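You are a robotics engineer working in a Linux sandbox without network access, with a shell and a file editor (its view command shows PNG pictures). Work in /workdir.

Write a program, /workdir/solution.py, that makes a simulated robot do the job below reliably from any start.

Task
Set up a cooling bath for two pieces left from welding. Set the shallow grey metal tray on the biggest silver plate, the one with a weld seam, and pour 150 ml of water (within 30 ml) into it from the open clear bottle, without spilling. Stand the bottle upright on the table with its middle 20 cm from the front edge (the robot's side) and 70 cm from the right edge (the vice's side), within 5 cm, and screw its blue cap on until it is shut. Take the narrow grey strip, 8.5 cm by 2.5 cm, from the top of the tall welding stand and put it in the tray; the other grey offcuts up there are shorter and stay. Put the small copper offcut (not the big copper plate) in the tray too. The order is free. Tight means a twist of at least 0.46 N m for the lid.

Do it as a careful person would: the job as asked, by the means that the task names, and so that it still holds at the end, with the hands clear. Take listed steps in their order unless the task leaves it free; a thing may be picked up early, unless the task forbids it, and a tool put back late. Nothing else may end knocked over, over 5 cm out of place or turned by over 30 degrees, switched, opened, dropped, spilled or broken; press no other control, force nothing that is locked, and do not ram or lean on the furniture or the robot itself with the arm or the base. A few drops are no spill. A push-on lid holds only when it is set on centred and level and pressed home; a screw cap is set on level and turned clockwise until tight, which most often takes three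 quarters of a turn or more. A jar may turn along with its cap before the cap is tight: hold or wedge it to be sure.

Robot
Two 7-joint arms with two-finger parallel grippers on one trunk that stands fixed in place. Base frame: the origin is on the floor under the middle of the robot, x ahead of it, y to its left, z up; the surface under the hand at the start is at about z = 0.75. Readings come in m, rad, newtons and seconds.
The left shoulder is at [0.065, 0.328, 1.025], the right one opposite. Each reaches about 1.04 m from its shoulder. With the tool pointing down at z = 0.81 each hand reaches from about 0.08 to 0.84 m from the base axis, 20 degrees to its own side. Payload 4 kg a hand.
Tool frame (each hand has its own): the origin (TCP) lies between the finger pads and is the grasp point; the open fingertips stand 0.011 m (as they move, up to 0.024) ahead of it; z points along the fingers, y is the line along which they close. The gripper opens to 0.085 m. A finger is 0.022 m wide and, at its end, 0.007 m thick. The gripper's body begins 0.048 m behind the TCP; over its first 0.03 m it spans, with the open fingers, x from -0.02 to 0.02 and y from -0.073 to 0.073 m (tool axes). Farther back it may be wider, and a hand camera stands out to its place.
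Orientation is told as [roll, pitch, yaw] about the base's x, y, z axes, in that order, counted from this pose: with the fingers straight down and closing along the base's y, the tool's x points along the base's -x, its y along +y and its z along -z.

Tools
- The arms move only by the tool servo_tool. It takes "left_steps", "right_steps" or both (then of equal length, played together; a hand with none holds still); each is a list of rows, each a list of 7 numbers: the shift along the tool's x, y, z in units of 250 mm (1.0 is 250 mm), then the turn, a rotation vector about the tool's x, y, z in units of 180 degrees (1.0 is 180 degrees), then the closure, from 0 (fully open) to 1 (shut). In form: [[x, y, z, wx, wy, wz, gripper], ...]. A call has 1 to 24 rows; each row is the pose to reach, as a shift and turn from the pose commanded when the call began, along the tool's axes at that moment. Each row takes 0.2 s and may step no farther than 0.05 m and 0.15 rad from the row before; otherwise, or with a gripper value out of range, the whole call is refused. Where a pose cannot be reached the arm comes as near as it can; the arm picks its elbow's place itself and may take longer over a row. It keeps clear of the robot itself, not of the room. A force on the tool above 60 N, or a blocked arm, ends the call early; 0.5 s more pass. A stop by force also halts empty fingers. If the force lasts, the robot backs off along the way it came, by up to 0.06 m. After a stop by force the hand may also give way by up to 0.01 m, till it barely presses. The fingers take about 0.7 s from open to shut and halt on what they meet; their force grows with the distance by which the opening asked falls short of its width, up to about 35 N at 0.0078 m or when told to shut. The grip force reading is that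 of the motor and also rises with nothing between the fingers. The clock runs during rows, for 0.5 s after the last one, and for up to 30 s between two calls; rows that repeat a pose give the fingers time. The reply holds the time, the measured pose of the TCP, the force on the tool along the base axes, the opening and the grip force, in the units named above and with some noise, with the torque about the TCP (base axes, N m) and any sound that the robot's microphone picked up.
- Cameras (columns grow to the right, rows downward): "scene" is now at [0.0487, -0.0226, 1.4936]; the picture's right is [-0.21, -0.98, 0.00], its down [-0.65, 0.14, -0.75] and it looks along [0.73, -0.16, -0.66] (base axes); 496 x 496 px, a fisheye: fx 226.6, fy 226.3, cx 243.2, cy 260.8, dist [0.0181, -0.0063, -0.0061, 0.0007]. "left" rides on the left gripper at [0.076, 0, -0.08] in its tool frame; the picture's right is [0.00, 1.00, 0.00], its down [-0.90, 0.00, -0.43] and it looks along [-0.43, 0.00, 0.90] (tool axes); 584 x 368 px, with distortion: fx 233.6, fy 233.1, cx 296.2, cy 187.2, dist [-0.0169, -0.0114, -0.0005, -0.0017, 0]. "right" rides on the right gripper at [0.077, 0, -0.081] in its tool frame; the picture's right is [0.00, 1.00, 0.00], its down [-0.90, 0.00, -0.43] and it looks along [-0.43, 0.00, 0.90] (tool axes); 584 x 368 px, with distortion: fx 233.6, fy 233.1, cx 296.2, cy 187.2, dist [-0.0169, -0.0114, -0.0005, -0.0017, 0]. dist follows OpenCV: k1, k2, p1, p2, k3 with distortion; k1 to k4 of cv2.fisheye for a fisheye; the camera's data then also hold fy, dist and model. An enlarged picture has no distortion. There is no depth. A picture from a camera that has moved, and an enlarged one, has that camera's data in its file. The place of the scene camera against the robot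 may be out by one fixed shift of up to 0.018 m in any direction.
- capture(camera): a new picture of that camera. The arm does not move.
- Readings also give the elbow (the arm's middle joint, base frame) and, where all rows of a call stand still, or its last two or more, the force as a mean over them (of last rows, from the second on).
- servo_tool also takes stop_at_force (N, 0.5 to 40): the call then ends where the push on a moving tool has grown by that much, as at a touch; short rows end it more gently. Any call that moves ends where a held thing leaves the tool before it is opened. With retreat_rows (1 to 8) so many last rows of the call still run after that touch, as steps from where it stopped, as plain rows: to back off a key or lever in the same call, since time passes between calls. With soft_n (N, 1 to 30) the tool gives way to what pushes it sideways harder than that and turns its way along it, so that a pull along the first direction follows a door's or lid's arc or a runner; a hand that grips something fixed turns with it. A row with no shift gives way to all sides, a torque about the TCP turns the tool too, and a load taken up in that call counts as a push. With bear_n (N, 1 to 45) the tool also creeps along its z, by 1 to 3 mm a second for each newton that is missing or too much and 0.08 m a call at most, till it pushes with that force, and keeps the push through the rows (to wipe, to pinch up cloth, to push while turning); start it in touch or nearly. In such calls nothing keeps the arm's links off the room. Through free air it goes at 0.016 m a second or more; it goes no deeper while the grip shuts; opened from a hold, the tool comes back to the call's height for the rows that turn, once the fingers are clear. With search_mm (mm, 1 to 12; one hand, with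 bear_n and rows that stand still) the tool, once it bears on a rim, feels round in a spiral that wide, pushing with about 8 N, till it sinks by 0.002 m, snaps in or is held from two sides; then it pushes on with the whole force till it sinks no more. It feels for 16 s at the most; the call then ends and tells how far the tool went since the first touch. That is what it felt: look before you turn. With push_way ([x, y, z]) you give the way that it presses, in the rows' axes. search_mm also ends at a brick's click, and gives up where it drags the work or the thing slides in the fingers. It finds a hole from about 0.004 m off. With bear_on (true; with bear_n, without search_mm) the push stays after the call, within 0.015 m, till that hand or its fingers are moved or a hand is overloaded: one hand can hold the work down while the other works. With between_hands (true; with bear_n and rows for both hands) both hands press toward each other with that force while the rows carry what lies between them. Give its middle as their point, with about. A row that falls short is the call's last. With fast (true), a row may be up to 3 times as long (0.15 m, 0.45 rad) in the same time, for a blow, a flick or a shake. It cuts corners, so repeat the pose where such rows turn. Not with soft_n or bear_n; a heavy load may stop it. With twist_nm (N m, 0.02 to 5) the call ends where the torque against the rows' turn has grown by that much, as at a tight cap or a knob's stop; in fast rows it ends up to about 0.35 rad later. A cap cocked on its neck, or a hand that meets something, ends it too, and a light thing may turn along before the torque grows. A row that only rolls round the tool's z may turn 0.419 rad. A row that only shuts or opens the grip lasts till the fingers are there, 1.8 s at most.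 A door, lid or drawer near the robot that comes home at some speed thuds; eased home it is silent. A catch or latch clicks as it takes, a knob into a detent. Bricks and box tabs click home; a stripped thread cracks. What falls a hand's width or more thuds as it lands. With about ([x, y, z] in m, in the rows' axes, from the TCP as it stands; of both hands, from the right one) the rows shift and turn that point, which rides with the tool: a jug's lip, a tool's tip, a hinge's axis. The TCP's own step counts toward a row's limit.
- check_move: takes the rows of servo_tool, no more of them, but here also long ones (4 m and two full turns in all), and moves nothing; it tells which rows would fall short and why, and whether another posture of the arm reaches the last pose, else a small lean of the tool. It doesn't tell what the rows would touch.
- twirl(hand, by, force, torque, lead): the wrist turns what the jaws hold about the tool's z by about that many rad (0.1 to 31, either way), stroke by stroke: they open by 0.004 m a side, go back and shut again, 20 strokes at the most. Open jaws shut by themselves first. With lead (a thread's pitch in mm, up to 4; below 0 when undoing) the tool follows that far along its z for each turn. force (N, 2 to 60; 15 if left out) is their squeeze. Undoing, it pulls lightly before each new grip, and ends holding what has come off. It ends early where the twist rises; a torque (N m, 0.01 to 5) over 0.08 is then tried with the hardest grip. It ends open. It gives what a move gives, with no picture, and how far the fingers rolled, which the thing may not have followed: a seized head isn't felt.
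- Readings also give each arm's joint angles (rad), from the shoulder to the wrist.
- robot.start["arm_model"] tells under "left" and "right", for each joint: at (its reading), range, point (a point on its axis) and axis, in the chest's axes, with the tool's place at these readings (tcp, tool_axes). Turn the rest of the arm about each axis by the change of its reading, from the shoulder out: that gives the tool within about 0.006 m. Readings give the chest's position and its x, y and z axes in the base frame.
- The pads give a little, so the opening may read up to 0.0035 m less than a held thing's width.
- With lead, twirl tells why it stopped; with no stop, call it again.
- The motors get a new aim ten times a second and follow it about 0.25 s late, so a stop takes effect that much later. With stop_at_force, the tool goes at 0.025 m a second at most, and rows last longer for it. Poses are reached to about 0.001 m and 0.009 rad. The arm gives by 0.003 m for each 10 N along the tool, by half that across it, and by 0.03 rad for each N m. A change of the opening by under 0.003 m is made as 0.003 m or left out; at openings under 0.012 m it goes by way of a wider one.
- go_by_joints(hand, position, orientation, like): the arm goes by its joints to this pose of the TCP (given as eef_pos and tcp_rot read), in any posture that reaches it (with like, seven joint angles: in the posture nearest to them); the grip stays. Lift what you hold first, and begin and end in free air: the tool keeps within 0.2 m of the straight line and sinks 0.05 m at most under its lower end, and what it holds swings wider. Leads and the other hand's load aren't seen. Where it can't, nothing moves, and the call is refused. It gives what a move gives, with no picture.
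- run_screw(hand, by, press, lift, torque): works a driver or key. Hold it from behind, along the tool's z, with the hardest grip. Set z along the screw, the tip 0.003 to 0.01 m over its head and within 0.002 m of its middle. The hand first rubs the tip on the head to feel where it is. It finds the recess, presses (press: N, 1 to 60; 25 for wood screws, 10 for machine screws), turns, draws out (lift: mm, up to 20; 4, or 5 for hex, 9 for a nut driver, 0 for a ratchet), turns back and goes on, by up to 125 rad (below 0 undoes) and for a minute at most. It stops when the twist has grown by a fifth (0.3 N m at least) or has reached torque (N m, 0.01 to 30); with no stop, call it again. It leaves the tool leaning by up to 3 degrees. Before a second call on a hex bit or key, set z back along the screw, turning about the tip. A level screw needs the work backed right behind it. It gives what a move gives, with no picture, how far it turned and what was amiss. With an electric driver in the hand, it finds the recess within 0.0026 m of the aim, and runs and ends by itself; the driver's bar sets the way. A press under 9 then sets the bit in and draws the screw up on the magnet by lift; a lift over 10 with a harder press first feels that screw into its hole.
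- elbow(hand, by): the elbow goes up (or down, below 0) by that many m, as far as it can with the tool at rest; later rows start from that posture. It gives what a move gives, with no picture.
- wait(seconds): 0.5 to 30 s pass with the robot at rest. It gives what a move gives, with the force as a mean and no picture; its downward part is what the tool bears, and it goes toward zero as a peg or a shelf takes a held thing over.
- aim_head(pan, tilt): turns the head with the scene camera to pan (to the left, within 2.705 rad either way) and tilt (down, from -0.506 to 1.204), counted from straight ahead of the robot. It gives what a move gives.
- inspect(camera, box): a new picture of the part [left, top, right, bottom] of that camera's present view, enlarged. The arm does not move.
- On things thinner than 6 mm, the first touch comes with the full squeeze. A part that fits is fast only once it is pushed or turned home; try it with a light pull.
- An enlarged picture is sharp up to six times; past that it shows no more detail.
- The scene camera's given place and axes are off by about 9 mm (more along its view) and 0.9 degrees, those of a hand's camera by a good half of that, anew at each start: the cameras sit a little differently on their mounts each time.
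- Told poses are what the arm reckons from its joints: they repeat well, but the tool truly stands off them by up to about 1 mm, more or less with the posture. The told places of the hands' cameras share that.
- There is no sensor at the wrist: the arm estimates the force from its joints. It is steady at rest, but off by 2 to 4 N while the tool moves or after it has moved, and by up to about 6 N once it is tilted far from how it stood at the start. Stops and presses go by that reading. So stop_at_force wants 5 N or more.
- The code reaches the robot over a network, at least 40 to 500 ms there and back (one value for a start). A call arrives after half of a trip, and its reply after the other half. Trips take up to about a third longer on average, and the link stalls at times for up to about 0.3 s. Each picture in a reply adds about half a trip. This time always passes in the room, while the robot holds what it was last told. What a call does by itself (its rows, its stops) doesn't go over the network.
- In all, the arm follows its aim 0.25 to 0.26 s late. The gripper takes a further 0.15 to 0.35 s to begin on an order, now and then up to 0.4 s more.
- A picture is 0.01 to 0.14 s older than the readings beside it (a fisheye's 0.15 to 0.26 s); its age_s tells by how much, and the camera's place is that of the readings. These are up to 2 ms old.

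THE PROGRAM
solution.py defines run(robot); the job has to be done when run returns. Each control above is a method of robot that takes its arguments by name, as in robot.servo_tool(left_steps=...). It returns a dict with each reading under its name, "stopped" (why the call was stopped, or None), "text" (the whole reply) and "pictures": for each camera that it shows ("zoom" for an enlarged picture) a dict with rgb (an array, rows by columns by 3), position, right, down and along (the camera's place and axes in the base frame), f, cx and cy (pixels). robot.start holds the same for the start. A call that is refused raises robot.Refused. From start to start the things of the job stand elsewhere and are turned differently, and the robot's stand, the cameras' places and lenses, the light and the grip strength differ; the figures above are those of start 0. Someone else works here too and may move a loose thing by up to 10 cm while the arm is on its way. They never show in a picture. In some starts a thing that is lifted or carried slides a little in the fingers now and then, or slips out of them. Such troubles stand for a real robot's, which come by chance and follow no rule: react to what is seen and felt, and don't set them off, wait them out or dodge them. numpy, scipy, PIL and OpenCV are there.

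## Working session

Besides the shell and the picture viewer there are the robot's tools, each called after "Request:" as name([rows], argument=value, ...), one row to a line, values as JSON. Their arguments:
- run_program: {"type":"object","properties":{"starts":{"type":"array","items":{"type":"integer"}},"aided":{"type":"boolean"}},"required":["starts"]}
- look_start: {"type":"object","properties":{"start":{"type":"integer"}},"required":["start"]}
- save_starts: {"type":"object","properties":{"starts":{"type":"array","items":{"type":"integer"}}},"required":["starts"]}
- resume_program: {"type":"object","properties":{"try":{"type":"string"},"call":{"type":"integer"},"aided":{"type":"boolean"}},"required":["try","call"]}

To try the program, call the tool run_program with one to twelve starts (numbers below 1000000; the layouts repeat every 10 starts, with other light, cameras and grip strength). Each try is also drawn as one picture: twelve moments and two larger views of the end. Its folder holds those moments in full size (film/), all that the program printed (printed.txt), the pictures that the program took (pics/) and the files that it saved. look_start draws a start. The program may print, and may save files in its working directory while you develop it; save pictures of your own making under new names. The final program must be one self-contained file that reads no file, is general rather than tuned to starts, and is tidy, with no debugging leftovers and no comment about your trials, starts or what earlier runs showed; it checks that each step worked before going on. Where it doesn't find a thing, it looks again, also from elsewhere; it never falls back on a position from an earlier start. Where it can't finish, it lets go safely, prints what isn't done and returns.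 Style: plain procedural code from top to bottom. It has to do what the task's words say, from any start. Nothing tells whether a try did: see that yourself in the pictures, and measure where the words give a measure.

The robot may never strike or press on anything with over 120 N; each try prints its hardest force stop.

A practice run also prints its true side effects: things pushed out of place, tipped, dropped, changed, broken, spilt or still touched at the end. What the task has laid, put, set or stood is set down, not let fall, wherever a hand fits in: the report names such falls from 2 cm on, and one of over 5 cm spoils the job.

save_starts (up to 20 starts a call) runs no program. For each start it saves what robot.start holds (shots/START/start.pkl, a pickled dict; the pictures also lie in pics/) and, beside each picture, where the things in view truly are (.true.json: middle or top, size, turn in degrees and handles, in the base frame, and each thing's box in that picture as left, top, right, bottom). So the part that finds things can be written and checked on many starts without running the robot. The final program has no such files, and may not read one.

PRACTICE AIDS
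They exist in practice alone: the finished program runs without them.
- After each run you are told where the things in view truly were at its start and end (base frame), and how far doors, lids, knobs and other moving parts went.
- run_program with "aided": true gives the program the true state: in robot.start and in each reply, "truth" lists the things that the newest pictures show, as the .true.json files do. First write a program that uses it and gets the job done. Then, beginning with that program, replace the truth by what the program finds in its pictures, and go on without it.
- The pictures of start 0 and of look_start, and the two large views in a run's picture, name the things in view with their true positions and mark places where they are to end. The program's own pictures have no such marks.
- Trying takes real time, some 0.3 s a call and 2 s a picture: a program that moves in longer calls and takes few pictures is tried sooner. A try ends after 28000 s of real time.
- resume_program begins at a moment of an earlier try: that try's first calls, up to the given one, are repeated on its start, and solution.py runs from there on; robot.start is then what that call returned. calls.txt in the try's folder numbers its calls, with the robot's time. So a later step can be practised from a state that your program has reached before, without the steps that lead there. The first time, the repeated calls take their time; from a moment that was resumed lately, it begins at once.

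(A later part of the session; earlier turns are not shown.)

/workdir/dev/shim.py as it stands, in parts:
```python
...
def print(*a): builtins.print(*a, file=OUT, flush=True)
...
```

```bash
cd /workdir && cat src/e_steps.py
```

```text
# ---------------------------------------------------------------- the steps of the job

def survey():
    """Looks over the table with every camera, calibrates them and finds the things."""
    views = [as_view(camera, state['robot'].start['pictures'][camera]) for camera in HANDS]
    unfold_arms()
    call('aim_head', pan=0.0, tilt=0.95)
    views += [look('scene'), look('left'), look('right')] + overview()
    tours = {'left': [(0.36, 0.18, 1.08, -20, 20), (0.42, 0.08, 1.05, -110, 15), (0.33, 0.15, 1.05, 50, 5)],
             'right': [(0.42, -0.55, 1.06, -50, 25), (0.50, -0.20, 1.05, 10, 20), (0.38, -0.12, 1.05, 110, 15)]}
    for hand in HANDS:
        for way in tours[hand]:
            glide(hand, np.array(way, float))
            views.append(look(hand))
        glide(hand, PARK[hand])
    calibrate(views)
    world['table'] = find_table(views)
    for name in ('bottle', 'tray', 'plate', 'cap', 'copper'):
        spot = find(name, views)
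        if spot is not None:
            world[name] = spot
    for name in ('bottle', 'tray', 'plate', 'cap', 'copper'):
        if name not in world:
            search(name)


def overview():
    """Enlarged views of the table's near half from the head."""
    return [zoom('scene', np.array([0.45, y, TABLE]), 0.3) for y in (-0.3, 0.14)]


def search(name):
    """Finds a thing anew: from the head, and then with the hands from other sides."""
    views = overview()
    for hand, way in (('right', (0.45, -0.22, 1.06, 10, 20)), ('left', (0.40, 0.12, 1.06, -40, 20)),
                      ('right', (0.36, -0.15, 1.06, 110, 15)), ('left', (0.36, 0.10, 1.06, -120, 15))):
        if len(state['load'][hand]) == 0:
            travel(hand, np.array(way, float))
            views.append(look(hand))
            park(hand)
            spot = find(name, views)
            if spot is not None:
                world[name] = spot
                return
    raise RuntimeError('the %s is not to be seen' % name)


def check_from_head(name):
    """Looks whether a thing has been moved, takes its new spot if so, and tells whether it has."""
    spot = find(name, [zoom('scene', world[name] + [0, 0, 0.1 * (name == 'bottle'), 0], 0.2)], near=world[name])
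    moved = spot is not None and apart(spot, world[name]) > 0.012
    if moved:
        world[name] = spot
    return moved


def yaws_for(hand, yaw, period=180):
    """The headings within the wrist's range that equal yaw but for multiples of the period."""
    options = wrap(yaw, period, MIDDLE_YAW[hand]) + period * np.arange(-2, 3)
    return [float(option) for option in options if abs(option - MIDDLE_YAW[hand]) < 170]


def pinch_way(point, yaw, lean, width):
    """The way at which the lowest corner of the fingertips is at the point."""
    axes = tool_axes(np.array([0, 0, 0, yaw, lean], float))
    return np.r_[point - axes[:, 2] * tip_reach(width) + axes[:, 0] * 0.011 * (lean > 0), yaw, lean]


def viewpoint(way):
    """A way above a grip from which the hand camera sees past the fingers."""
    return way + np.r_[0.075 * UP - 0.02 * heading(way[3]), 0, 0]


def approach_gap(hand, way, width, ignore):
    """The clearance on the way down to a grip."""
    top = raised(viewpoint(way), max(OVER_ALL - viewpoint(way)[2], 0))
    column = np.vstack([top, spaced([top, viewpoint(way), raised(way, 0.02), way], 0.02, 10)])
    return clearance(hand, column, hand_balls(width), ignore).min()


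def take_hold(hand, name):
    """Notes that the hand now carries the thing."""
    position, axes = pose(hand)
    state['load'][hand] = in_tool_frame(thing_balls(name, world[name]), position, axes)


def let_go(hand, width):
    set_grip(hand, width)
    state['load'][hand] = np.zeros((0, 4))


def carry(hand, goal, levels, width, ignore, step=0.02):
    """Takes the hand with its load to the goal. Tells whether the load is still in it."""
    balls = np.vstack([hand_balls(width), state['load'][hand]])
    for _ in range(3):
        ways = plan_route(hand, present_way(hand), goal, levels, balls, ignore)[0]
        if ways is None:
            break
        glide(hand, *ways, step=step, turn=5.0, ease=3)
        if opening(hand) < width - max(0.3 * width, 0.0012):
            return False
        if np.linalg.norm(pose(hand)[0] - goal[:3]) < 0.01:
            return True
    raise RuntimeError('the %s hand has no free way with its load' % hand)


def find_strip_on_stand():
    """Looks at the stand's top from several sides until the strip is found."""
    (front, _), sides, _ = KEEP_OUT['stand']
    middle = on_table(front + 0.12, np.mean(sides)) + (STAND_TOP - TABLE) * UP
    views = []
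    for shift, yaw, lean in (((-0.16, 0.0), 0, 42), ((-0.15, -0.11), 20, 38), ((-0.15, 0.06), -25, 38)):
        travel('left', np.r_[middle[:2] + shift, STAND_TOP + 0.125, yaw, lean])
        views.append(zoom('left', middle, 0.12))
        spot = find('strip', views, near=np.r_[middle, 0]) if len(views) > 1 else None
        if spot is not None:
            world['strip'] = spot
            return
    search('strip')


def on_stand(spot):
    return bool(spot[2] > TABLE + 0.1)


def piece_grips(name, misses):
    """The ways to pinch a flat piece by its long edges, best first, as (hand, way)."""
    spot, width = world[name], SIZE[name][1]
    ignore = (name, 'plate', 'arm', 'stand') if on_stand(spot) else (name, 'plate', 'arm')
    back = (0.018, 0.026, 0.008)[misses % 3] if on_stand(spot) else (0.0, 0.014, -0.014)[misses % 3]
    options = []
    for hand in HANDS:
        for yaw in yaws_for(hand, spot[3]):
            for lean in (0, 10, 20, 30, 40):
                way = pinch_way(spot[:3] - back * heading(yaw), yaw, lean, width)
                gap = approach_gap(hand, way, width + 0.012, ignore)
                drop, merit = drop_way(hand, name, way) if gap > 0 else (None, 0)
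                if drop is not None:
                    options.append((merit + min(gap, 0.03) - 0.0003 * lean, hand, way))
    return [option[1:] for option in sorted(options, key=lambda option: -option[0])]


def drop_way(hand, name, grip):
    """The best way to lay a piece that was taken at the way grip on the tray's floor, and its merit."""
    tray, other = world['tray'], 'copper' if name == 'strip' else 'strip'
    taken = thing_balls(other, world[other])[:, :3] if other in world else np.zeros((1, 3))
    best, best_merit = None, -np.inf
    for side, reach in ((90, 0.022), (270, 0.022), (0, 0.028), (180, 0.028)):
        bed = np.r_[tray[:3] + reach * heading(tray[3] + side) + TRAY_WALL * UP, tray[3] + side + 90]
        overlaps = np.linalg.norm(thing_balls(name, bed)[:, None, :3] - taken, axis=-1).min() < 0.034
        for yaw in yaws_for(hand, bed[3]):
            turn = Rotation.from_euler('z', yaw - grip[3], degrees=True)
            way = np.r_[bed[:3] + turn.apply(grip[:3] - world[name][:3]), yaw, grip[4]]
            gap = approach_gap(hand, way, SIZE[name][1] + 0.012, ('tray', 'strip', 'copper', 'plate', 'arm'))
            merit = min(gap, 0.02) - 0.00005 * abs(yaw - grip[3]) - overlaps
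            if gap > 0 and merit > best_merit:
                best, best_merit = way, merit
    return best, best_merit


def in_tray(name):
    """Whether the piece was last seen lying on the tray's floor."""
    offset = world[name][:3] - world['tray'][:3]
    return (abs(offset @ heading(world['tray'][3])) < 0.065 and abs(offset @ heading(world['tray'][3] + 90)) < 0.055
            and abs(offset[2]) < 0.015)


def look_closely(hand, name):
    """Looks at a thing below the hand. Tells whether it lies about where it was thought to."""
    before = world[name]
    spot = find(name, [look(hand), zoom(hand, before, SIZE[name][0] / 2 + 0.025)], near=before)
    if spot is None:
        travel(hand, raised(present_way(hand), 0.12), ignore=(name,))
        spot = find(name, [look(hand)], near=before)
    if spot is None:
        park(hand)
        find_strip_on_stand() if on_stand(before) else search(name)
        return False
    world[name] = spot
    return apart(spot, before) < 0.012 and (name == 'cap' or abs(wrap(spot[3] - before[3], 180)) < 10)


def other_hand(hand):
    return 'left' if hand == 'right' else 'right'


def fetch_piece(name):
    """Puts the strip or the copper offcut into the tray."""
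    width = SIZE[name][1]
    misses = 0
    for _ in range(10):
        if in_tray(name):
            return
        check_from_head('bottle')
        check_from_head('tray')
        grips = piece_grips(name, misses)
        if not grips:
            move_bottle_aside()
            continue
        hand, way = grips[0]
        park(other_hand(hand))
        set_grip(hand, width + (0.008 if on_stand(world[name]) else 0.012))
        travel(hand, viewpoint(way), ignore=(name, 'plate'))
        if not look_closely(hand, name):
            continue
        grips = [g for h, g in piece_grips(name, misses) if h == hand and abs(g[3] - way[3]) < 15 and g[4] == way[4]]
        if not grips:
            continue
        way = grips[0]
        glide(hand, raised(way, 0.035))
        glide(hand, raised(way, 0.005), step=0.005, stop_at_force=10)
        above = touch_down(hand, way)
        if above is not None and above < 0.0025:
            glide(hand, raised(present_way(hand), 0.0006))
            set_grip(hand, 0)
        if not width - 0.004 < opening(hand) < width + 0.003:
            misses += 1
            set_grip(hand, width + 0.012)
            glide(hand, raised(present_way(hand), 0.04), viewpoint(way), step=0.02)
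            continue
        take_hold(hand, name)
        if lay_in_tray(hand, name, present_way(hand)):
            look_closely(hand, name)
        else:
            find_dropped(hand, name)
    raise RuntimeError('it could not be gripped')


def find_dropped(hand, name):
    """Looks for a thing that has just slipped out of the hand."""
    let_go(hand, SIZE[name][1] + 0.012)
    park(hand)
    find_strip_on_stand() if on_stand(world[name]) else search(name)


def lay_in_tray(hand, name, grip):
    """Carries a piece that the hand has just gripped to the tray and sets it down. Tells whether it got there."""
    width = SIZE[name][1]
    glide(hand, raised(grip, 0.05), step=0.01, ease=2)
    if on_stand(world[name]) and opening(hand) > width / 2:
        edge = on_table(KEEP_OUT['stand'][0][0] - 0.11, KEEP_OUT['stand'][1][0] - 0.03)
        glide(hand, np.r_[edge[:2], grip[2] + 0.05, grip[3:]], step=0.02, ease=3)
    for _ in range(4):
        if opening(hand) < width / 2:
            return False
        check_from_head('bottle')
        drop = drop_way(hand, name, grip)[0]
        if drop is None:
            break
        if not carry(hand, raised(drop, 0.05), [TABLE + 0.08, OVER_ALL], width, (name, 'plate')):
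            return False
        before = world['tray']
        seen = find('tray', [look(hand), zoom('scene', before, 0.2)], near=before)
        world['tray'] = before if seen is None else seen
        if apart(world['tray'], before) < 0.006 and abs(wrap(world['tray'][3] - before[3], 180)) < 8:
            glide(hand, raised(drop, 0.014), step=0.01)
            touch_down(hand, drop)
            if opening(hand) < width / 2:
                return False
            let_go(hand, width + 0.010)
            turn = Rotation.from_euler('z', drop[3] - grip[3], degrees=True)
            world[name] = np.r_[drop[:3] - turn.apply(grip[:3] - world[name][:3]), drop[3]]
            glide(hand, raised(drop, 0.04), viewpoint(drop), step=0.02)
            return True
    raise RuntimeError('there is no room to lay it in the tray')


def wall_way(tray, wall, yaw):
    """The way that pinches the middle of a tray's wall; wall is its heading from the tray's long side."""
    reach = SIZE['tray'][1 if wall % 180 else 0] / 2 - TRAY_WALL / 2
    return pinch_way(tray[:3] + reach * heading(tray[3] + wall) + 0.009 * UP, yaw, 0, TRAY_WALL)


def tray_moves(hand, bed):
    """Ways to take the tray by a wall and set it on the bed, best first, as (wall, grip, set-down way)."""
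    tray, ignore, options = world['tray'], ('tray', 'plate', 'strip', 'copper', 'arm'), []
    for wall in (90, 270, 0, 180):
        for yaw in yaws_for(hand, tray[3] + wall + 90):
            grip = wall_way(tray, wall, yaw)
            gap = approach_gap(hand, grip, 0.025, ignore)
            load = in_tool_frame(thing_balls('tray', tray), grip[:3], tool_axes(grip))
            for end_yaw in yaws_for(hand, bed[3] + wall + 90):
                end = wall_way(np.r_[bed[:3], tray[3] + end_yaw - yaw], wall, end_yaw)
                end_gap = min(approach_gap(hand, end, 0.02, ignore),
                              clearance(hand, end, load, ignore + ('tools', 'back'))[0])
                if min(gap, end_gap) > 0:
                    merit = (min(gap, 0.03) + min(end_gap, 0.03) - 0.0001 * abs(end_yaw - yaw)
                             - 0.015 * (wall % 180 == 0))
                    options.append((merit, wall, grip, end, load))
    ranked = []
    for merit, wall, grip, end, load in sorted(options, key=lambda option: -option[0])[:4]:
        cost = plan_route(hand, raised(grip, 0.035), raised(end, 0.03), [TABLE, OVER_ALL],
                          np.vstack([hand_balls(TRAY_WALL), load]), ignore)[1]
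        if np.isfinite(cost):
            ranked.append((cost - 20 * merit, wall, grip, end))
    return [option[1:] for option in sorted(ranked, key=lambda option: option[0])]


def plate_top():
    return world['plate'] + [0, 0, SIZE['plate'][2], 0]


def tray_on_plate():
    return apart(world['tray'], world['plate']) < 0.02


def move_tray():
    """Sets the tray, with what lies in it, on the welded plate."""
    for _ in range(10):
        if tray_on_plate():
            return
        check_from_head('bottle')
        check_from_head('plate')
        hand, bed = 'right', plate_top()
        moves = tray_moves(hand, bed)
        if not moves and apart(world['tray'], SHOULDER['right']) > 0.66:
            hand, bed = 'left', np.r_[on_table(0.17, 1.04), world['tray'][3]]
            moves = tray_moves(hand, bed)
        if not moves:
            move_bottle_aside()
            continue
        wall, grip, end = moves[0]
        park(other_hand(hand))
        set_grip(hand, 0.025)
        travel(hand, viewpoint(grip), ignore=('tray',))
        before = world['tray']
        if not look_closely(hand, 'tray'):
            continue
        turned = wrap(world['tray'][3] - before[3], 180)
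        world['tray'][3] = before[3] + turned
        grip = wall_way(world['tray'], wall, grip[3] + turned)
        glide(hand, raised(grip, 0.03))
        if glide(hand, grip, step=0.005, stop_at_force=8) or not 0.001 < set_grip(hand, 0) < 0.007:
            set_grip(hand, 0.025)
            glide(hand, raised(present_way(hand), 0.04), viewpoint(grip), step=0.02)
            continue
        take_hold(hand, 'tray')
        set_tray_down(hand, wall, grip, end, bed)
        let_go(hand, 0.02)
        glide(hand, raised(present_way(hand), 0.04), viewpoint(present_way(hand)), step=0.02)
        look_closely(hand, 'tray')
        for name in ('strip', 'copper'):
            world[name][:3] = world['tray'][:3] + TRAY_WALL * UP
    raise RuntimeError('the tray is not on the plate')


def set_tray_down(hand, wall, grip, end, bed):
    """Carries the gripped tray low over the table and sets it on the bed, unless it is lost on the way."""
    ignore, width = ('tray', 'plate', 'strip', 'copper'), opening(hand)
    offset = world['tray'][3] - grip[3]
    glide(hand, raised(grip, 0.035), step=0.01, ease=2)
    held = opening(hand) > width - 0.0012
    for _ in range(3):
        check_from_head('bottle')
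        held = held and carry(hand, raised(end, 0.03), [TABLE, OVER_ALL], width, ignore, step=0.015)
        if not held:
            break
        glide(hand, raised(end, 0.012), step=0.01)
        touch_down(hand, end, slack=0.01)
        break
    here = present_way(hand)
    reach = SIZE['tray'][1 if wall % 180 else 0] / 2 - TRAY_WALL / 2
    world['tray'] = np.r_[(here[:3] - reach * heading(here[3] + offset + wall))[:2], bed[2] if held else TABLE, here[3] + offset]


def bottle_way(place, yaw):
    """The way at which the left hand, coming from the side, has a bottle that stands at the place."""
    return np.r_[place[:3] + state['grip height'] * UP - 0.002 * heading(yaw), yaw, GRIP_LEAN]


def drawn_back(way, by):
    return way - np.r_[by * heading(way[3]), 0, 0]


def side_heading(place):
    """The heading from which the left hand best gets at a bottle that stands at the place."""
    best, best_merit = None, -np.inf
    for yaw in range(-145, -40, 5):
        way = bottle_way(place, yaw)
        back = drawn_back(way, 0.075)
        gap = clearance('left', spaced([raised(back, 0.2), back, way], 0.02, 10), hand_balls(FULL_OPENING), ('bottle', 'arm')).min()
        merit = min(gap, 0.04) - 0.0002 * abs(yaw + 95)
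        if gap > 0 and merit > best_merit:
            best, best_merit = float(yaw), merit
    return best


def turn_sideways():
    """Turns the left hand level, high over the table, with its elbow up."""
    if present_way('left')[4] < 60:
        travel('left', np.array([0.42, -0.02, 1.10, -44.0, 0.0]))
        glide('left', np.array([0.50, -0.10, 1.08, -44.0, GRIP_LEAN]))
        lift_elbow('left')
        glide('left', np.array([0.42, -0.12, 1.08, -90.0, GRIP_LEAN]))
        lift_elbow('left')


def turn_downward():
    """Turns the left hand back from level and parks it."""
    travel('left', np.array([0.42, -0.12, 1.08, -90.0, GRIP_LEAN]))
    glide('left', np.array([0.50, -0.10, 1.08, -44.0, GRIP_LEAN]), np.array([0.42, -0.02, 1.10, -44.0, 0.0]))
    lift_elbow('left')
    park('left')


def take_bottle():
    """Grips the standing bottle from the side with the left hand."""
    park('right')
    set_grip('left', FULL_OPENING)
    state['grip height'] = GRIP_HEIGHT
    turn_sideways()
    for _ in range(8):
        check_from_head('bottle')
        yaw = side_heading(world['bottle'])
        if yaw is None:
            break
        way = bottle_way(world['bottle'], yaw)
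        travel('left', raised(drawn_back(way, 0.085), 0.07))
        spot = find('bottle', [look('left'), zoom('left', world['bottle'] + [0, 0, RING_HEIGHT, 0], 0.035)], near=world['bottle'])
        if spot is None:
            travel('left', raised(present_way('left'), 0.15))
            search('bottle')
            continue
        moved, world['bottle'] = apart(spot, world['bottle']), spot
        if moved > 0.012:
            continue
        way = bottle_way(spot, yaw)
        glide('left', drawn_back(way, 0.06), step=0.02)
        if check_from_head('bottle'):
            continue
        glide('left', drawn_back(way, 0.04), step=0.01)
        glide('left', way, step=0.004)
        if 0.072 < set_grip('left', 0) < 0.083:
            take_hold('left', 'bottle')
            return
        set_grip('left', FULL_OPENING)
        glide('left', drawn_back(way, 0.085), step=0.01)
    raise RuntimeError('the bottle could not be gripped')


def check_bottle_in_hand():
    """Looks how the upright bottle sits in the left hand. Tells how far it has slid since the last look."""
    foot = bottle_in_hand(look('left'))
    if foot is None:
        raise RuntimeError('the bottle slipped out of the hand')
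    position, axes = pose('left')
    slid = position[2] - foot[2] - state['grip height']
    state['grip height'] += slid
    state['load']['left'] = in_tool_frame(thing_balls('bottle', foot), position, axes)
    return slid


def move_bottle(place, yaw):
    """Carries the upright bottle, low over the table, to above the place."""
    for _ in range(12):
        here, goal = present_way('left'), raised(bottle_way(place, yaw), CARRY_GAP)
        if goal[2] - here[2] > 0.004:
            glide('left', raised(here, goal[2] - here[2]), step=0.006, ease=2)
        elif apart(here, goal) > 0.004 or abs(here[3] - yaw) > 2:
            carry('left', goal, [TABLE, goal[2] + 0.035], 0.077, ('bottle', 'plate'), step=0.012)
        else:
            return
        check_bottle_in_hand()
    raise RuntimeError('the bottle could not be carried')


def stand_bottle(place):
    """Stands the bottle that the left hand has at the place, and keeps hold of it."""
    yaw = side_heading(place)
    move_bottle(place, yaw)
    touch_down('left', bottle_way(place, yaw), slack=0.015)
    world['bottle'] = np.r_[pose('left')[0][:2] + 0.002 * heading(yaw)[:2], TABLE, 0]


def leave_bottle():
    let_go('left', FULL_OPENING)
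    glide('left', drawn_back(present_way('left'), 0.075), step=0.008, ease=2)
    glide('left', raised(present_way('left'), 0.21))


def room_at(place):
    """The level gap between a bottle standing at the place and the nearest other thing or table edge."""
    gaps = [(place[:3] - on_table(0, 0)) @ heading(world['table'][3])]
    for middle, yaw, half_length, half_width, _, _ in obstacles(('bottle',)):
        offset = place[:2] - middle
        gaps.append(np.hypot(max(abs(offset @ heading(yaw)[:2]) - half_length, 0),
                             max(abs(offset @ heading(yaw + 90)[:2]) - half_width, 0)))
    return min(gaps) - BOTTLE_RADIUS


def free_place(goal, room):
    """The place nearest to the goal where the left hand can stand the bottle with that much room round it."""
    places = level_sheet(goal, (0.16, 0.3), 0.01).reshape(-1, 3)
    for place in sorted(places, key=lambda place: apart(place, goal)):
        if room(place) and side_heading(place) is not None:
            return place
    raise RuntimeError('there is no room for the bottle')


def move_bottle_aside():
    """Stands the bottle away from everything else, to make room for the hands."""
    before = world['bottle']
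    take_bottle()
    stand_bottle(free_place(on_table(0.12, 0.80), lambda place: room_at(place) > 0.075 and apart(place, before) > 0.06))
    leave_bottle()
    turn_downward()


def tipped(way, side, tilt, nod=0.0):
    """The tool pose that tips the bottle about the TCP, to the hand's left (side 1) or right (-1)."""
    turn = Rotation.from_rotvec(np.radians(-side * tilt) * heading(way[3]))
    foot = (state['grip height'] + 0.003) * np.cos(np.radians(tilt)) + BOTTLE_RADIUS * abs(np.sin(np.radians(tilt)))
    height = max(TABLE + 0.028 + foot, TABLE + 0.11)
    return np.r_[way[:2], height], turn.as_matrix() @ tool_axes(way + [0, 0, 0, 0, nod])


def tip_bottle(way, side, start, end, rate):
    """Tips the bottle from one tilt to another by rate degrees a row."""
    tilts = spaced([[0, 0, 0, start, 0], [0, 0, 0, end, 0]], 1, rate, ease=2)[:, 3]
    stopped = follow('left', [tipped(way, side, tilt) for tilt in tilts])
    if stopped:
        raise RuntimeError('tipping the bottle was stopped: ' + stopped)


def pouring_way():
    """Where the left hand holds the bottle so that its mouth comes over the tray, and the side it tips to."""
    best, best_merit = None, -np.inf
    for yaw in range(-130, -35, 5):
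        reach = BOTTLE_HEIGHT - state['grip height'] + 0.025
        way = bottle_way(world['tray'][:3] - reach * heading(yaw + 90), yaw)
        way[2] = tipped(way, 1, 0)[0][2]
        balls = np.vstack([hand_balls(0.08), state['load']['left']])
        gap = clearance('left', way, balls, ('bottle', 'plate', 'arm'))[0]
        merit = min(gap, 0.03) - 0.0002 * abs(yaw + 80)
        if gap > 0 and merit > best_merit:
            best, best_merit = way, merit
    if best is None:
        raise RuntimeError('there is no room to pour')
    return best, 1


def pour():
    move_bottle(world['bottle'], present_way('left')[3])
    way, side = pouring_way()
    move_bottle(np.r_[way[:2], TABLE], way[3])
    way, side = pouring_way()
    glide('left', way, step=0.01)
    lift_elbow('left')
    pour_measured(way, side)


def cap_grips():
    """The ways to pinch the cap with the right hand, best first."""
    options = []
    for yaw in range(-90, 151, 15):
        way = pinch_way(world['cap'][:3] + 0.003 * UP, yaw, 0, SIZE['cap'][0])
        gap = approach_gap('right', way, 0.055, ('cap', 'plate'))
        if gap > 0:
            options.append((min(gap, 0.025) - 0.0001 * abs(yaw - 30), way))
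    return [way for _, way in sorted(options, key=lambda option: -option[0])]


def screw_cap_on():
    """Fetches the cap with the right hand and screws it on while the left hand holds the bottle."""
    width = SIZE['cap'][0]
    for _ in range(8):
        grips = cap_grips()
        if not grips:
            raise RuntimeError('the cap cannot be reached')
        way = grips[0]
        set_grip('right', 0.055)
        travel('right', viewpoint(way), ignore=('cap',))
        if not look_closely('right', 'cap'):
            continue
        way = pinch_way(world['cap'][:3] + 0.003 * UP, way[3], 0, width)
        glide('right', raised(way, 0.025))
        if glide('right', way, step=0.005, stop_at_force=8) or not width - 0.004 < set_grip('right', 0) < width + 0.002:
            set_grip('right', 0.055)
            glide('right', raised(present_way('right'), 0.04), viewpoint(way), step=0.02)
            continue
        take_hold('right', 'cap')
        glide('right', raised(way, 0.03), step=0.01, ease=2)
        if opening('right') > width / 2 and seat_cap():
            break
        let_go('right', 0.055)
        park('right')
        search('cap')
    else:
        raise RuntimeError('the cap is not on the bottle')
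    for _ in range(3):
        reply = call('twirl', hand='right', by=12, force=25, torque=CAP_TORQUE, lead=3)
        if 'torque' in (reply['stopped'] or ''):
            break
    let_go('right', 0.06)
    glide('right', raised(present_way('right'), 0.06), step=0.02)
    world['cap'] = world['bottle'] + [0, 0, BOTTLE_HEIGHT, 0]


def seat_cap():
    """Sets the cap that the right hand holds on the bottle's neck. Tells whether it is still held."""
    width = SIZE['cap'][0]
    lip = world['bottle'][:3] + BOTTLE_HEIGHT * UP
    rings = []
    for yaw in (90.0, -10.0):
        way = np.r_[lip + 0.06 * UP - 0.035 * heading(yaw), yaw, 0]
        if not carry('right', way, [way[2]], width, ('cap',)):
            return False
        rings.append(zoom('right', lip, 0.05))
    ring = find_ring(rings, lip)
    way = np.r_[ring + 0.055 * UP, -10.0, 0]
    glide('right', way, step=0.01)
    held = cap_in_hand(zoom('right', way[:3] - 0.02 * UP, 0.03))
    way[:3] = ring + (BOTTLE_HEIGHT - RING_HEIGHT - 0.009) * UP - held
    glide('right', raised(way, 0.014), step=0.01)
    above = touch_down('right', way)
    print('cap touch', above)
    call('servo_tool', right_steps=[[0, 0, 0, 0, 0, 0, 1.0]] * 4, bear_n=6)
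    call('servo_tool', right_steps=[[0, 0, 0, 0, 0, 0.04 * (i + 1), 1.0] for i in range(6)], bear_n=6, twist_nm=CAP_TORQUE)
    return True


def run(robot):
    state.update({'robot': robot, 'now': dict(robot.start), 'closure': {'left': 0.0, 'right': 0.0}, 'plain view': {},
                  'load': {hand: np.zeros((0, 4)) for hand in HANDS},
                  'mount fix': {camera: np.zeros(6) for camera in (*HANDS, 'scene')}})
    world.clear()
    survey()
    find_strip_on_stand()
    fetch_piece('strip')
    fetch_piece('copper')
    move_tray()
    take_bottle()
    pour()
    goal = on_table(*BOTTLE_FROM_CORNER)
    check_from_head('cap')
    stand_bottle(free_place(goal, lambda place: room_at(place) > 0.02 and apart(place, world['cap']) > 0.115))
    screw_cap_on()
    park('right')
    if apart(world['bottle'], goal) > 0.02:
        stand_bottle(free_place(goal, lambda place: room_at(place) > 0.006))
    leave_bottle()
```

```bash
cd /workdir && for f in shim.py truthfind.py fake.py lg.py vt.py vfind.py ev.sh slides.py; do echo "#### $f"; cat dev/$f; done; echo; cat /tmp/t9.py; ls runs/010_start10 runs/010_start10/pics | head -40
```

```text
#### shim.py


# ======== development only
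import pickle, builtins
OUT = open('log.txt', 'w')
def print(*a): builtins.print(*a, file=OUT, flush=True)
TRUE = {'sample tray': 'tray', 'welded sample plate': 'plate', 'water bottle': 'bottle', 'run-off strip': 'strip', 'copper offcut': 'copper', 'lid': 'cap', 'welding table': 'table'}
LOG = {'truth': {}, 'views': [], 'finds': []}
def spot_of(t):
    n = TRUE[t['name']]; yaw = t['yaw'] + (90 if t['size'][1] > t['size'][0] else 0)
    if n == 'table': return np.array([t['centre'][0] - 1.493 / 2, t['centre'][1] - 1.547 / 2, 0.75, 0.0])
    return np.array([*t['centre'][:2], t['centre'][2] - t['size'][2] / 2, yaw], float)
def note_truth(reply):
    for t in reply.get('truth', []):
        if t['name'] in TRUE:
            n = TRUE[t['name']]; old = LOG['truth'].get(n)
            if old and (np.abs(np.array(old['centre']) - t['centre']).max() > 0.002 or abs(old['tilt'] - t['tilt']) > 1): print('   truth', state['now'].get('clock'), n, t['centre'], t['yaw'], t['tilt'])
            LOG['truth'][n] = t
_call = call
def call(tool, **a):
    r = _call(tool, **a); note_truth(r); LOG['n'] = LOG.get('n', 0) + 1
    if 'clock' in r:
        h = a.get('hand') or ('left' if 'left_steps' in a else 'right')
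        ex = [l for l in r['text'].split('\n') if not l.startswith(('left', 'right', 'chest', 'head', 'clock', 'stopped'))]
        print(LOG['n'], r['clock'], tool[:5], h[0], len(a.get(h + '_steps', [])), np.round(present_way(h), 4).tolist()[:3], np.round(present_way(h)[3:], 1), 'w', r[h + '_grip_width'], 'Fz', r[h + '_force'][2], 'q', np.round(r[h + '_joint angles'], 1).tolist(), 'ez', r[h + '_elbow'][2], (r['stopped'] or '')[:75], ex or '')
    return r
_as_view = as_view
def as_view(camera, picture):
    v = _as_view(camera, picture); v['truth'] = dict(LOG['truth']); v['id'] = len(LOG['views']); v['call'] = LOG.get('n', 0)
    v['tool'] = {h: pose(h) for h in HANDS}; v['width'] = {h: opening(h) for h in HANDS}
    LOG['views'].append(v); return v
def traced(name):
    f = globals()[name]
    def g(*a, **k):
        print('>>', name, [x for x in a if isinstance(x, (str, int, float))]); return f(*a, **k)
    globals()[name] = g
for _n in ('survey', 'search', 'find_strip_on_stand', 'fetch_piece', 'lay_in_tray', 'move_tray', 'set_tray_down', 'take_bottle', 'pour', 'stand_bottle', 'screw_cap_on', 'seat_cap', 'leave_bottle', 'move_bottle_aside'):
    if _n in globals(): traced(_n)
_run = run
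def run(robot):
    state['now'] = {}; note_truth(robot.start)
    try: _run(robot)
    except Exception as e:
        import traceback; print(traceback.format_exc()); builtins.print('CRASH', repr(e))
    finally:
        for v in LOG['views']: v['rgb'] = cv2.imencode('.png', v['rgb'])[1]
        LOG['fix'] = state['mount fix']
        pickle.dump(LOG, open('log.pkl', 'wb'))
#### truthfind.py
def calibrate(views): pass
def find_table(views): return spot_of(LOG['truth']['table'])
def find(name, views, near=None):
    t = LOG['truth'].get(name)
    LOG['finds'].append(dict(name=name, views=[v['id'] for v in views], near=None if near is None else np.array(near), world={k: v.copy() for k, v in world.items()}, truth=t))
    return None if t is None else spot_of(t)
def find_ring(views, near):
    LOG['finds'].append(dict(name='ring', views=[v['id'] for v in views], near=near, truth=LOG['truth']['bottle']))
    return spot_of(LOG['truth']['bottle'])[:3] + RING_HEIGHT * UP
def cap_in_hand(view):
    LOG['finds'].append(dict(name='held cap', views=[view['id']], truth=LOG['truth']['cap']))
    return spot_of(LOG['truth']['cap'])[:3] - pose('right')[0]
def level_views(way, side):
    vs = []
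    for a, b in ((0, 0), (0, 20), (20, -20)):
        if a != b: tip_bottle(way, side, a, b, 2.5)
        call('wait', seconds=2)
        p, R = pose('left')
        if b == 0: vs.append(look('left'))
        vs.append(zoom('left', p + R @ [0.005, 0, 0], 0.05))
    tip_bottle(way, side, -20, 0, 2.5)
    LOG['finds'].append(dict(name='level', views=[v['id'] for v in vs], truth=LOG['truth']['bottle'], grip=state['grip height']))
def pour_measured(way, side):
    level_views(way, side)
    for end in (86.5, 90.0):
        tip_bottle(way, side, 0, 55, 3.0)
        tip_bottle(way, side, 55, end, 0.6)
        call('wait', seconds=7); v = look('left')
        LOG['finds'].append(dict(name='tilted', views=[v['id']], truth=LOG['truth']['bottle'], end=end))
        tip_bottle(way, side, end, 0, 3.0); check_bottle_in_hand()
        level_views(way, side)
def bottle_in_hand(view):
    LOG['finds'].append(dict(name='held bottle', views=[view['id']], truth=LOG['truth']['bottle']))
    return np.array(LOG['truth']['bottle']['centre']) - 0.109 * UP
#### fake.py
"""Kinematic stand-in for the robot: tests planning and control flow with true places."""
import sys, json, pickle, time, traceback, numpy as np
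sys.path.insert(0, '/workdir/dev')
from scipy.spatial.transform import Rotation as Rot
from lg import program
NAMES = {'sample tray': 'tray', 'welded sample plate': 'plate', 'water bottle': 'bottle', 'run-off strip': 'strip', 'copper offcut': 'copper', 'lid': 'cap', 'welding table': 'table'}
def layout(n):
    T = {}
    for c in ('scene', 'left', 'right'):
        for t in json.load(open('/workdir/shots/%d/pics/000_%s.true.json' % (n, c)))['things']:
            if t['name'] in NAMES:
                T[NAMES[t['name']]] = np.array([*t['centre'][:2], t['centre'][2] - t['size'][2] / 2, t['yaw'] + (90 if t['size'][1] > t['size'][0] else 0)], float)
    T['table'] = np.array([T['table'][0] - 1.493 / 2, T['table'][1] - 1.547 / 2, .75, 0])
    T.setdefault('cap', T['table'] + [.22, .58, 0, 0]); T.setdefault('strip', T['table'] + [.422, 1.197, .41, 0])
    return T
class Fake:
    class Refused(Exception): pass
    def __init__(s, g, n, T, verbose):
        s.g, s.T, s.v = g, T, verbose; s.start = pickle.load(open('/workdir/shots/%d/start.pkl' % n, 'rb')); s.t = 0; s.n = 0
        s.P = {h: np.array(s.start[h + '_eef_pos']) for h in g['HANDS']}
        s.R = {h: Rot.from_euler('xyz', s.start[h + '_tcp_rot']).as_matrix() @ g['FINGERS_DOWN'] for h in g['HANDS']}
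        s.w = {h: .085 for h in g['HANDS']}; s.held = {h: None for h in g['HANDS']}; s.notes = []
    def reply(s, stopped=None):
        r = {'stopped': stopped, 'text': '', 'clock': s.t, 'pictures': {}}; s.n += 1
        for h in s.P:
            r[h + '_eef_pos'] = s.P[h].copy(); r[h + '_tcp_rot'] = Rot.from_matrix(s.R[h] @ s.g['FINGERS_DOWN']).as_euler('xyz'); r[h + '_grip_width'] = s.w[h]
            r[h + '_force'] = [0, 0, 0]
            a = s.R[h]; way = np.r_[s.P[h], np.degrees(np.arctan2(a[0, 1], -a[1, 1])), np.degrees(np.arctan2(a[2, 0], -a[2, 2]))]
            r[h + '_elbow'] = s.g['arm_joints'](h, way[None])[0][0]
        return r
    def floor(s, p, skip=()):
        z = 1.16 if p[2] > 1.15 and p[0] > s.T['table'][0] + .35 and 1.17 < p[1] - s.T['table'][1] < 1.345 else .75
        for n, top in (('plate', .006), ('tray', .003)):
            if n in skip: continue
            o = p[:3] - s.T[n][:3]; L, W, _ = s.g['SIZE'][n]
            if abs(o @ s.g['heading'](s.T[n][3])) < L / 2 and abs(o @ s.g['heading'](s.T[n][3] + 90)) < W / 2: z = max(z, s.T[n][2] + top)
        return z
    def yaw(s, h): return np.degrees(np.arctan2(s.R[h][0, 1], -s.R[h][1, 1]))
    def ride(s, h):
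        for n, (o, y) in (s.held[h] or {}).items():
            s.T[n] = np.r_[s.P[h] + s.R[h] @ o, s.yaw(h) + y]
    def servo_tool(s, left_steps=None, right_steps=None, stop_at_force=None, **k):
        for h, rows in (('left', left_steps), ('right', right_steps)):
            if rows is None: continue
            assert 1 <= len(rows) <= 24
            P0, R0 = s.P[h].copy(), s.R[h].copy(); s.t += .7
            for r in rows:
                P, R = P0 + R0 @ np.array(r[:3]) * .25, R0 @ Rot.from_rotvec(np.array(r[3:6]) * np.pi).as_matrix()
                assert np.linalg.norm(P - s.P[h]) <= .05 and Rot.from_matrix(R.T @ s.R[h]).magnitude() <= .15, 'row too long'
                s.P[h], s.R[h] = P, R; s.t += .2; s.ride(h); s.grip(h, .085 * (1 - r[6]))
                tip = P + R[:, 2] * s.g['tip_reach'](s.w[h]) - .011 * abs(R[2, 0]) * np.array([0, 0, 1])
                sink = s.floor(tip + [0, 0, .02], ('tray',) if 'tray' in (s.held[h] or {}) else ()) - tip[2]
                if s.held[h]:
                    n = next(iter(s.held[h]))
                    if abs(R[2, 1]) < .1:
                        f = s.floor(s.T[n][:3] + [0, 0, .02], (n,))
                        if n == 'cap' and s.g['apart'](s.T['cap'], s.T['bottle']) < .01: f = .75 + .209
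                        sink = max(sink, f - s.T[n][2])
                if sink > 1e-4:
                    s.P[h] = s.P[h] + [0, 0, sink]; s.ride(h)
                    if not stop_at_force and sink > .001 and 'bear_n' not in k: s.notes.append('crash %s' % np.round(P, 3))
                    return s.reply('force')
        return s.reply()
    def grip(s, h, w):
        if s.held[h] and w > s.w[h] + .002:
            for n in s.held[h]:
                if n != 'cap' and abs(s.T[n][2] - s.floor(s.T[n][:3] + [0, 0, .01], (n, 'tray') if n in ('tray', 'bottle') else ())) > .008: s.notes.append('dropped ' + n)
            s.held[h] = None
        if s.held[h]: return
        if w < s.w[h]:
            for n, width, near, dz in (('strip', .026, .035, .02), ('copper', .026, .02, .02), ('cap', .0373, .01, .025), ('tray', .003, .085, .034), ('bottle', .078, .01, .095)):
                if w < width <= s.w[h] and s.g['apart'](s.P[h], s.T[n]) < near + .012 * (n in ('strip', 'copper')) and abs(s.P[h][2] - s.T[n][2] - dz) < .012:
                    names = [n] + [m for m in ('strip', 'copper') if n == 'tray' and s.g['apart'](s.T[m], s.T['tray']) < .06] + ['cap'] * bool(n == 'bottle' and s.T['cap'][2] > .9)
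                    s.held[h] = {m: (s.R[h].T @ (s.T[m][:3] - s.P[h]), s.T[m][3] - s.yaw(h)) for m in names}; w = width; break
        s.w[h] = w
    def go_by_joints(s, hand, position, orientation, like=None):
        s.P[hand] = np.array(position); s.R[hand] = Rot.from_euler('xyz', orientation).as_matrix() @ s.g['FINGERS_DOWN']; s.t += 9; return s.reply()
    def capture(s, camera):
        return {'pictures': {camera: s.start['pictures'][camera]}}
    def inspect(s, camera, box):
        p = dict(s.start['pictures'][camera]); p.pop('dist'); return {'pictures': {'zoom': p}}
    def twirl(s, **k):
        s.held['left']['cap'] = (s.R['left'].T @ (s.T['cap'][:3] - s.P['left']), 0); s.held['right'] = None; s.w['right'] = .055; s.t += 30; r = s.reply('the twist at the wrist rose to the torque asked for'); r['fingers rolled'] = 3.9; return r
    def wait(s, seconds): s.t += seconds; return s.reply()
    def aim_head(s, **k): return s.reply()
    def elbow(s, **k): return s.reply()
def trial(n, move=None, verbose=False):
    g = program(*['/workdir/src/' + f for f in ('a_head.py', 'b_motion.py', 'c_camera.py', 'e_steps.py')]); T = layout(n)
    if move: move(T)
    robot = Fake(g, n, T, verbose); said = []
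    g.update(calibrate=lambda v: None, find_table=lambda v: T['table'].copy(), find=lambda name, views, near=None, **k: T[name].copy(),
             find_ring=lambda v, near: T['bottle'][:3] + [0, 0, .198], cap_in_hand=lambda v: T['cap'][:3] - robot.P['right'],
             bottle_in_hand=lambda v: T['bottle'][:3].copy(), pour_measured=lambda *a: None, print=lambda *a: said.append(' '.join(map(str, a))))
    exec(open('/workdir/dev/fake_extra.py').read(), g, dict(g=g, T=T, robot=robot))
    steps = []
    for name in ('move_bottle_aside', 'set_tray_down', 'lay_in_tray', 'search', 'stand_bottle'):
        if name in g:
            def wrapper(*a, f=g[name], name=name, **k):
                steps.append(name[:8] + ''.join(' ' + x[0] for x in a if isinstance(x, str))); return f(*a, **k)
            g[name] = wrapper
    t = time.time(); err = ''
    try: g['run'](robot)
    except Exception as e:
        tb = traceback.extract_tb(sys.exc_info()[2]); err = repr(e) + ' ' + '>'.join('%s:%d' % (f.name, f.lineno) for f in tb[2:] if f.name != 'wrapper')
    ap = g['apart']; goal = T['table'] + [.2, .7, 0, 0]
    ok = ap(T['tray'], T['plate']) < .02 and ap(T['strip'], T['tray']) < .04 and ap(T['copper'], T['tray']) < .04 and ap(T['strip'], T['copper']) > .03 and ap(T['bottle'], goal) < .035 and ap(T['cap'], T['bottle']) < .005
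    return ok and not err and not robot.notes, '%d calls %d s cpu %.0f %s %s %s %s' % (robot.n, robot.t, time.time() - t, steps, robot.notes, err, [x for x in said if 'cap touch' not in x])
def shifter(seed):
    def move(T):
        r = np.random.default_rng(seed); g = program('/workdir/src/a_head.py', '/workdir/src/b_motion.py')
        name = ['tray', 'bottle', 'copper', 'cap', 'plate'][seed % 5]; rad = dict(tray=.1, bottle=.04, copper=.033, cap=.02, plate=.095)
        for _ in range(200):
            a = r.uniform(0, 360); p = T[name] + np.r_[g['heading'](a) * r.uniform(.05, .1), r.uniform(-20, 20)]; c = p - T['table']
            if all(g['apart'](p, T[m]) > rad[m] + rad[name] for m in rad if m != name) and c[0] > rad[name] and not (c[0] > .32 - rad[name] and c[1] < .545 + rad[name]) and c[0] < .57 - rad[name] and not (c[0] > .345 - rad[name] and c[1] > 1.165 - rad[name]) and c[1] < 1.28 - rad[name]:
                T[name] = p; break
    return move
def job(a):
    n, seed = a; ok, text = trial(n, None if seed is None else shifter(seed)); return a, ok, text
if __name__ == '__main__':
    from multiprocessing import Pool
    jobs = [(n, None) for n in range(10)] if len(sys.argv) < 2 else [(s // 5 % 10, s) for s in range(int(sys.argv[1]), int(sys.argv[2]))]
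    bad = 0
    with Pool(2) as p:
        for a, ok, text in p.imap(job, jobs):
            bad += not ok
            if not ok or len(jobs) <= 10: print(a, ['tray', 'bottle', 'copper', 'cap', 'plate'][a[1] % 5] if a[1] is not None else '', ok, text, flush=True)
    print('bad', bad, 'of', len(jobs))
#### lg.py
import pickle, sys, numpy as np, cv2, glob
from PIL import Image, ImageDraw
def load(run):
    d = glob.glob('/workdir/runs/%03d_*' % run)[0] if isinstance(run, int) else run
    L = pickle.load(open(d + '/log.pkl', 'rb'))
    for v in L['views']: v['rgb'] = cv2.imdecode(v['rgb'], cv2.IMREAD_UNCHANGED)
    L['dir'] = d
    return L
def show(ims, n=3, scale=1.0, labels=None, out='/tmp/m.png'):
    ims = [Image.fromarray(np.clip(i, 0, 255).astype(np.uint8)).convert('RGB') for i in ims]
    ims = [im.resize((int(im.width * scale), int(im.height * scale)), Image.LANCZOS) for im in ims]
    w = max(i.width for i in ims); h = max(i.height for i in ims)
    M = Image.new('RGB', (w * n, h * ((len(ims) + n - 1) // n))); d = ImageDraw.Draw(M)
    for i, im in enumerate(ims):
        M.paste(im, ((i % n) * w, (i // n) * h))
        if labels: d.text(((i % n) * w + 3, (i // n) * h + 3), str(labels[i]), fill=(255, 255, 0))
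    M.save(out)
def program(*parts):
    g = {}
    for p in parts or sorted(glob.glob('/workdir/src/*.py')): exec(compile(open(p).read(), p, 'exec'), g)
    return g
#### vt.py
import sys, glob, time; sys.path.insert(0, '/workdir/dev')
from lg import *
import os
g = program(*['/workdir/src/' + f for f in sorted(os.listdir('/workdir/src')) if f.endswith('.py')])
globals().update({k: v for k, v in g.items() if k not in ('load', 'show', 'run')})
TRUE = {'sample tray': 'tray', 'welded sample plate': 'plate', 'water bottle': 'bottle', 'run-off strip': 'strip', 'copper offcut': 'copper', 'lid': 'cap', 'welding table': 'table'}
def spot_of(t):
    n = TRUE[t['name']]; yaw = t['yaw'] + (90 if t['size'][1] > t['size'][0] else 0)
    if n == 'table': return np.array([t['centre'][0] - 1.493 / 2, t['centre'][1] - 1.547 / 2, 0.75, 0.0])
    return np.array([*t['centre'][:2], t['centre'][2] - t['size'][2] / 2, yaw], float)
def runs(*pats):
    return [d for p in (pats or ['*']) for d in sorted(glob.glob('/workdir/runs/' + p)) if os.path.exists(d + '/log.pkl')]
def setup(d, fresh=False):
    L = load(d); world.clear(); state['mount fix'] = {c: np.zeros(6) for c in ('left', 'right', 'scene')}
    f = d + '/fix.pkl'
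    if os.path.exists(f) and not fresh: state['mount fix'], L['holes'] = pickle.load(open(f, 'rb'))
    else:
        L['holes'] = calibrate(L['views'][:13]); pickle.dump((state['mount fix'], L['holes']), open(f, 'wb'))
    world['table'] = spot_of(L['views'][0]['truth']['table'])
    return L
#### vfind.py
import sys; sys.path.insert(0,'/workdir/dev')
from vt import *
np.set_printoptions(linewidth=220,suppress=True,precision=2)
names=sys.argv[1].split(',')
def job(d):
    L=setup(d); out=[]
    for i,f in enumerate(L['finds']):
        if f['name'] not in names or 'world' not in f: continue
        V=[L['views'][k] for k in f['views']]; world.clear(); world.update(f['world'])
        if f['name']=='bottle' and len(V)==2: V=[[v for v in L['views'][:f['views'][0]] if v['camera']=='scene'][-1]]+V
        tt=V[-1]['truth'][f['name']]; tr=spot_of(tt); t=time.time()
        if tt['tilt']>5 and tt['tilt']<175: continue
        s=find(f['name'],V,f['near']); D=state['dbg']
        if f['name'] in ('cap','bottle'):
            good=max([x[1] for x in D if apart(x[0],tr)<.008],default=0); bad=max([x[1] for x in D if apart(x[0],tr)>=.008],default=0)
        else:
            good=max([x[4] for x in D if apart(x,tr)<.008],default=0); bad=max([x[4] for x in D if apart(x,tr)>=.02],default=0)
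        ex=[x[5] for x in D if len(x)==6 and apart(x,tr)<.008][:1]+[x[5] for x in D if len(x)==6 and x[4]==bad][:1]
        if f['name']=='bottle': ex=[max([x[2] for x in D if (apart(x[0],tr)<.008)==k],default=0) for k in (True,False)]
        e=np.full(4,np.nan) if s is None else np.r_[(s-tr)[:3]*1000,wrap(s[3]-tr[3],180)*(f['name'] not in ('cap','bottle'))]
        kind=f['name']+':'+('all' if f['near'] is None else ''.join(v['camera'][0].replace('l','h').replace('r','h') for v in V)+('^' if tr[2]>1 else '+' if tr[2]>.7515 else ''))
        out.append((kind,d[-7:],i,good,bad,e,time.time()-t,ex))
    return out
from multiprocessing import Pool
with Pool(2) as p: R=sum(p.map(job,runs(*sys.argv[2:]),1),[])
for kind in sorted({r[0] for r in R}):
    S=[r for r in R if r[0]==kind]; E=np.array([r[5] for r in S]); e=np.hypot(E[:,0],E[:,1])
    print('%-12s n%3d good min %.2f med %.2f | bad max %.2f med %.2f | err med %.1f max %.1f bias %s yaw max %.1f | %.1fs'%(kind,len(S),min(r[3] for r in S),np.median([r[3] for r in S]),max(r[4] for r in S),np.median([r[4] for r in S]),np.nanmedian(e),np.nanmax(e),np.nanmedian(E[:,:2],0).round(1),np.nanmax(abs(E[:,3])),np.mean([r[6] for r in S])))
    for r in [r for r,x in zip(S,e) if not x<(6 if kind.endswith(':s') else 3) or r[3]<r[4]+.05][:5]: print('      ',r[1],r[2],'%.2f %.2f'%r[3:5],r[5].round(1),np.round(r[7],2))
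    T=np.array([r[7] for r in S if len(r[7])==2])
    if len(T) and kind[:3] in ('cop','str','pla','bot'): print('       tint good',np.percentile(T[:,0],[0,50,100]),'bad',np.percentile(T[:,1],[0,50,100]))
#### ev.sh
#!/bin/sh
# condensed log: $1 folder, $2 first line pattern, $3 lines
grep -n -A$3 -m1 "$2" $1/log.txt | sed -e 's/ q \[[^]]*\]//' -e 's/^[0-9]*[-:]//' -e 's/ ez [0-9.]*//' -e 's/stopped in row \([0-9]*\) ([a-z ]*)/STOP\1/' -e 's/the force on the tool changed.*/force/' | cut -c1-130
#### slides.py
import sys,re,glob,numpy as np
sys.path.insert(0,'/workdir/dev')
from lg import program
g=program('/workdir/src/a_head.py','/workdir/src/b_motion.py')
def slides(d):
    f=d+'/log.txt'
    import os
    if not os.path.exists(f): f=d+'/printed.txt'
    pend=[]; last={}; out=[]
    for l in open(f):
        m=re.match(r'\s+truth (\S+) (\w+) \[(.*)\] (\S+) (\S+)',l)
        if m: pend.append((m[2],np.array(eval(m[3])),float(m[4]),float(m[5]))); continue
        m=re.match(r'(\d+) (\S+) (\w+) ([lr]) (\d+) \[(.*?)\] \[(.*?)\] w (\S+)',l)
        if not m: continue
        p=np.array(eval(m[6])); yl=[float(x) for x in m[7].split()]; w=float(m[8]); R=g['tool_axes'](np.r_[p,yl])
        for n,c,yaw,tilt in pend:
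            want={'strip':.026,'copper':.026,'cap':.037,'tray':.003,'bottle':.078}.get(n,9)
            if abs(w-want)<.0025 and np.linalg.norm(c-p)<.09:
                if n=='bottle' and tilt>12: continue
                o=np.r_[(c-p)@R*1000,tilt]
                if n not in last or np.abs(o-last[n]).max()>2.6: out.append('%s %s%s'%(m[1],n if n not in last else '->',np.round(o).astype(int).tolist())); last[n]=o
            elif w<.001 and n in last: out.append('%s %s LOST'%(m[1],n)); last.pop(n)
            elif n not in last or np.linalg.norm(c-p)>.15: out.append('%s %s FREE %s'%(m[1],n,c.tolist())) if w>.01 and np.linalg.norm(c-p)>.1 else None
        pend=[]
    return out
for d in sys.argv[1:]: print(d[5:],' '.join(slides(d)).replace(', ',','))

import sys; sys.path.insert(0,'/workdir/dev')
from vt import *
np.set_printoptions(linewidth=220,suppress=True,precision=1)
INNER=.0385
def wall_picture(view,foot,axis,levels):
    """rows: level; columns: angle round the far wall"""
    away=foot-view['position']; away[2]=0; yaw=np.degrees(np.arctan2(away[1],away[0]))
    out=np.array([heading(a) for a in yaw+np.arange(-55,56,1.0)])
    along=out@axis
    out=out*(INNER/np.sqrt(1-along**2))[:,None]
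    pts=foot+levels[:,None,None]*axis+out[None]
    im,inside=sample(view,pts)
    # hidden behind the label's near side?
    cam=true_camera(view)[0]; rel=pts-foot; h=rel@axis; flat=rel-h[...,None]*axis
    c=cam-foot; hc=c@axis; ray=(c-hc*axis)-flat
    t=-2*np.sum(flat*ray,-1)/np.sum(ray*ray,-1)
    return im,inside&(h+t*(hc-h)>LABEL_TOP+.004)
levels=np.arange(0,.14,.0004)
ims=[];lab=[]
for d in runs('010_start11','010_start13','010_start14','010_start17'):
    L=setup(d); o=[]
    for f in [f for f in L['finds'] if f['name']=='level']:
        V=[L['views'][k] for k in f['views'][1:]]
        P,A=V[0]['tool']['left']; c=(np.array(V[0]['truth']['bottle']['centre'])-P)@A; ax=UP@A
        row=[]
        for v in V:
            P,A=v['tool']['left']; axis=A@ax; foot=P+A@c-.109*axis
            im,free=wall_picture(v,foot,axis,levels); b=brightness(im); b=b-blurred(b,8)
            row.append((128+b*900*(free*.7+.3))[::-1])
        ims.append(np.hstack(row)); lab.append('%s g%.3f t%d'%(d[-2:],f['grip'],V[0]['truth']['bottle']['tilt']))
show(ims,3,1,lab)
runs/010_start10:
calls.txt
film
film.png
fix.pkl
log.pkl
log.txt
pics
printed.txt
solution.py

runs/010_start10/pics:
000_left.json
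000_left.png
000_right.json
000_right.png
000_scene.json
000_scene.png
010_scene.json
010_scene.png
011_left.json
011_left.png
012_right.json
012_right.png
013_zoom.json
013_zoom.png
014_zoom.json
014_zoom.png
016_left.json
016_left.png
019_left.json
019_left.png
022_left.json
022_left.png
026_right.json
026_right.png
028_right.json
028_right.png
031_right.json
031_right.png
```

View /workdir/start0/pics/000_scene.png

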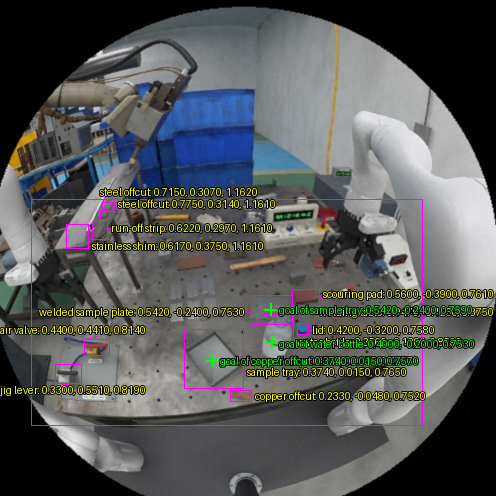

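```bash
cd /workdir && export OMP_NUM_THREADS=1 && python /tmp/t9.py && python -c "
from PIL import Image; print(Image.open('/tmp/m.png').size)"
```

```text
(999, 1400)
```

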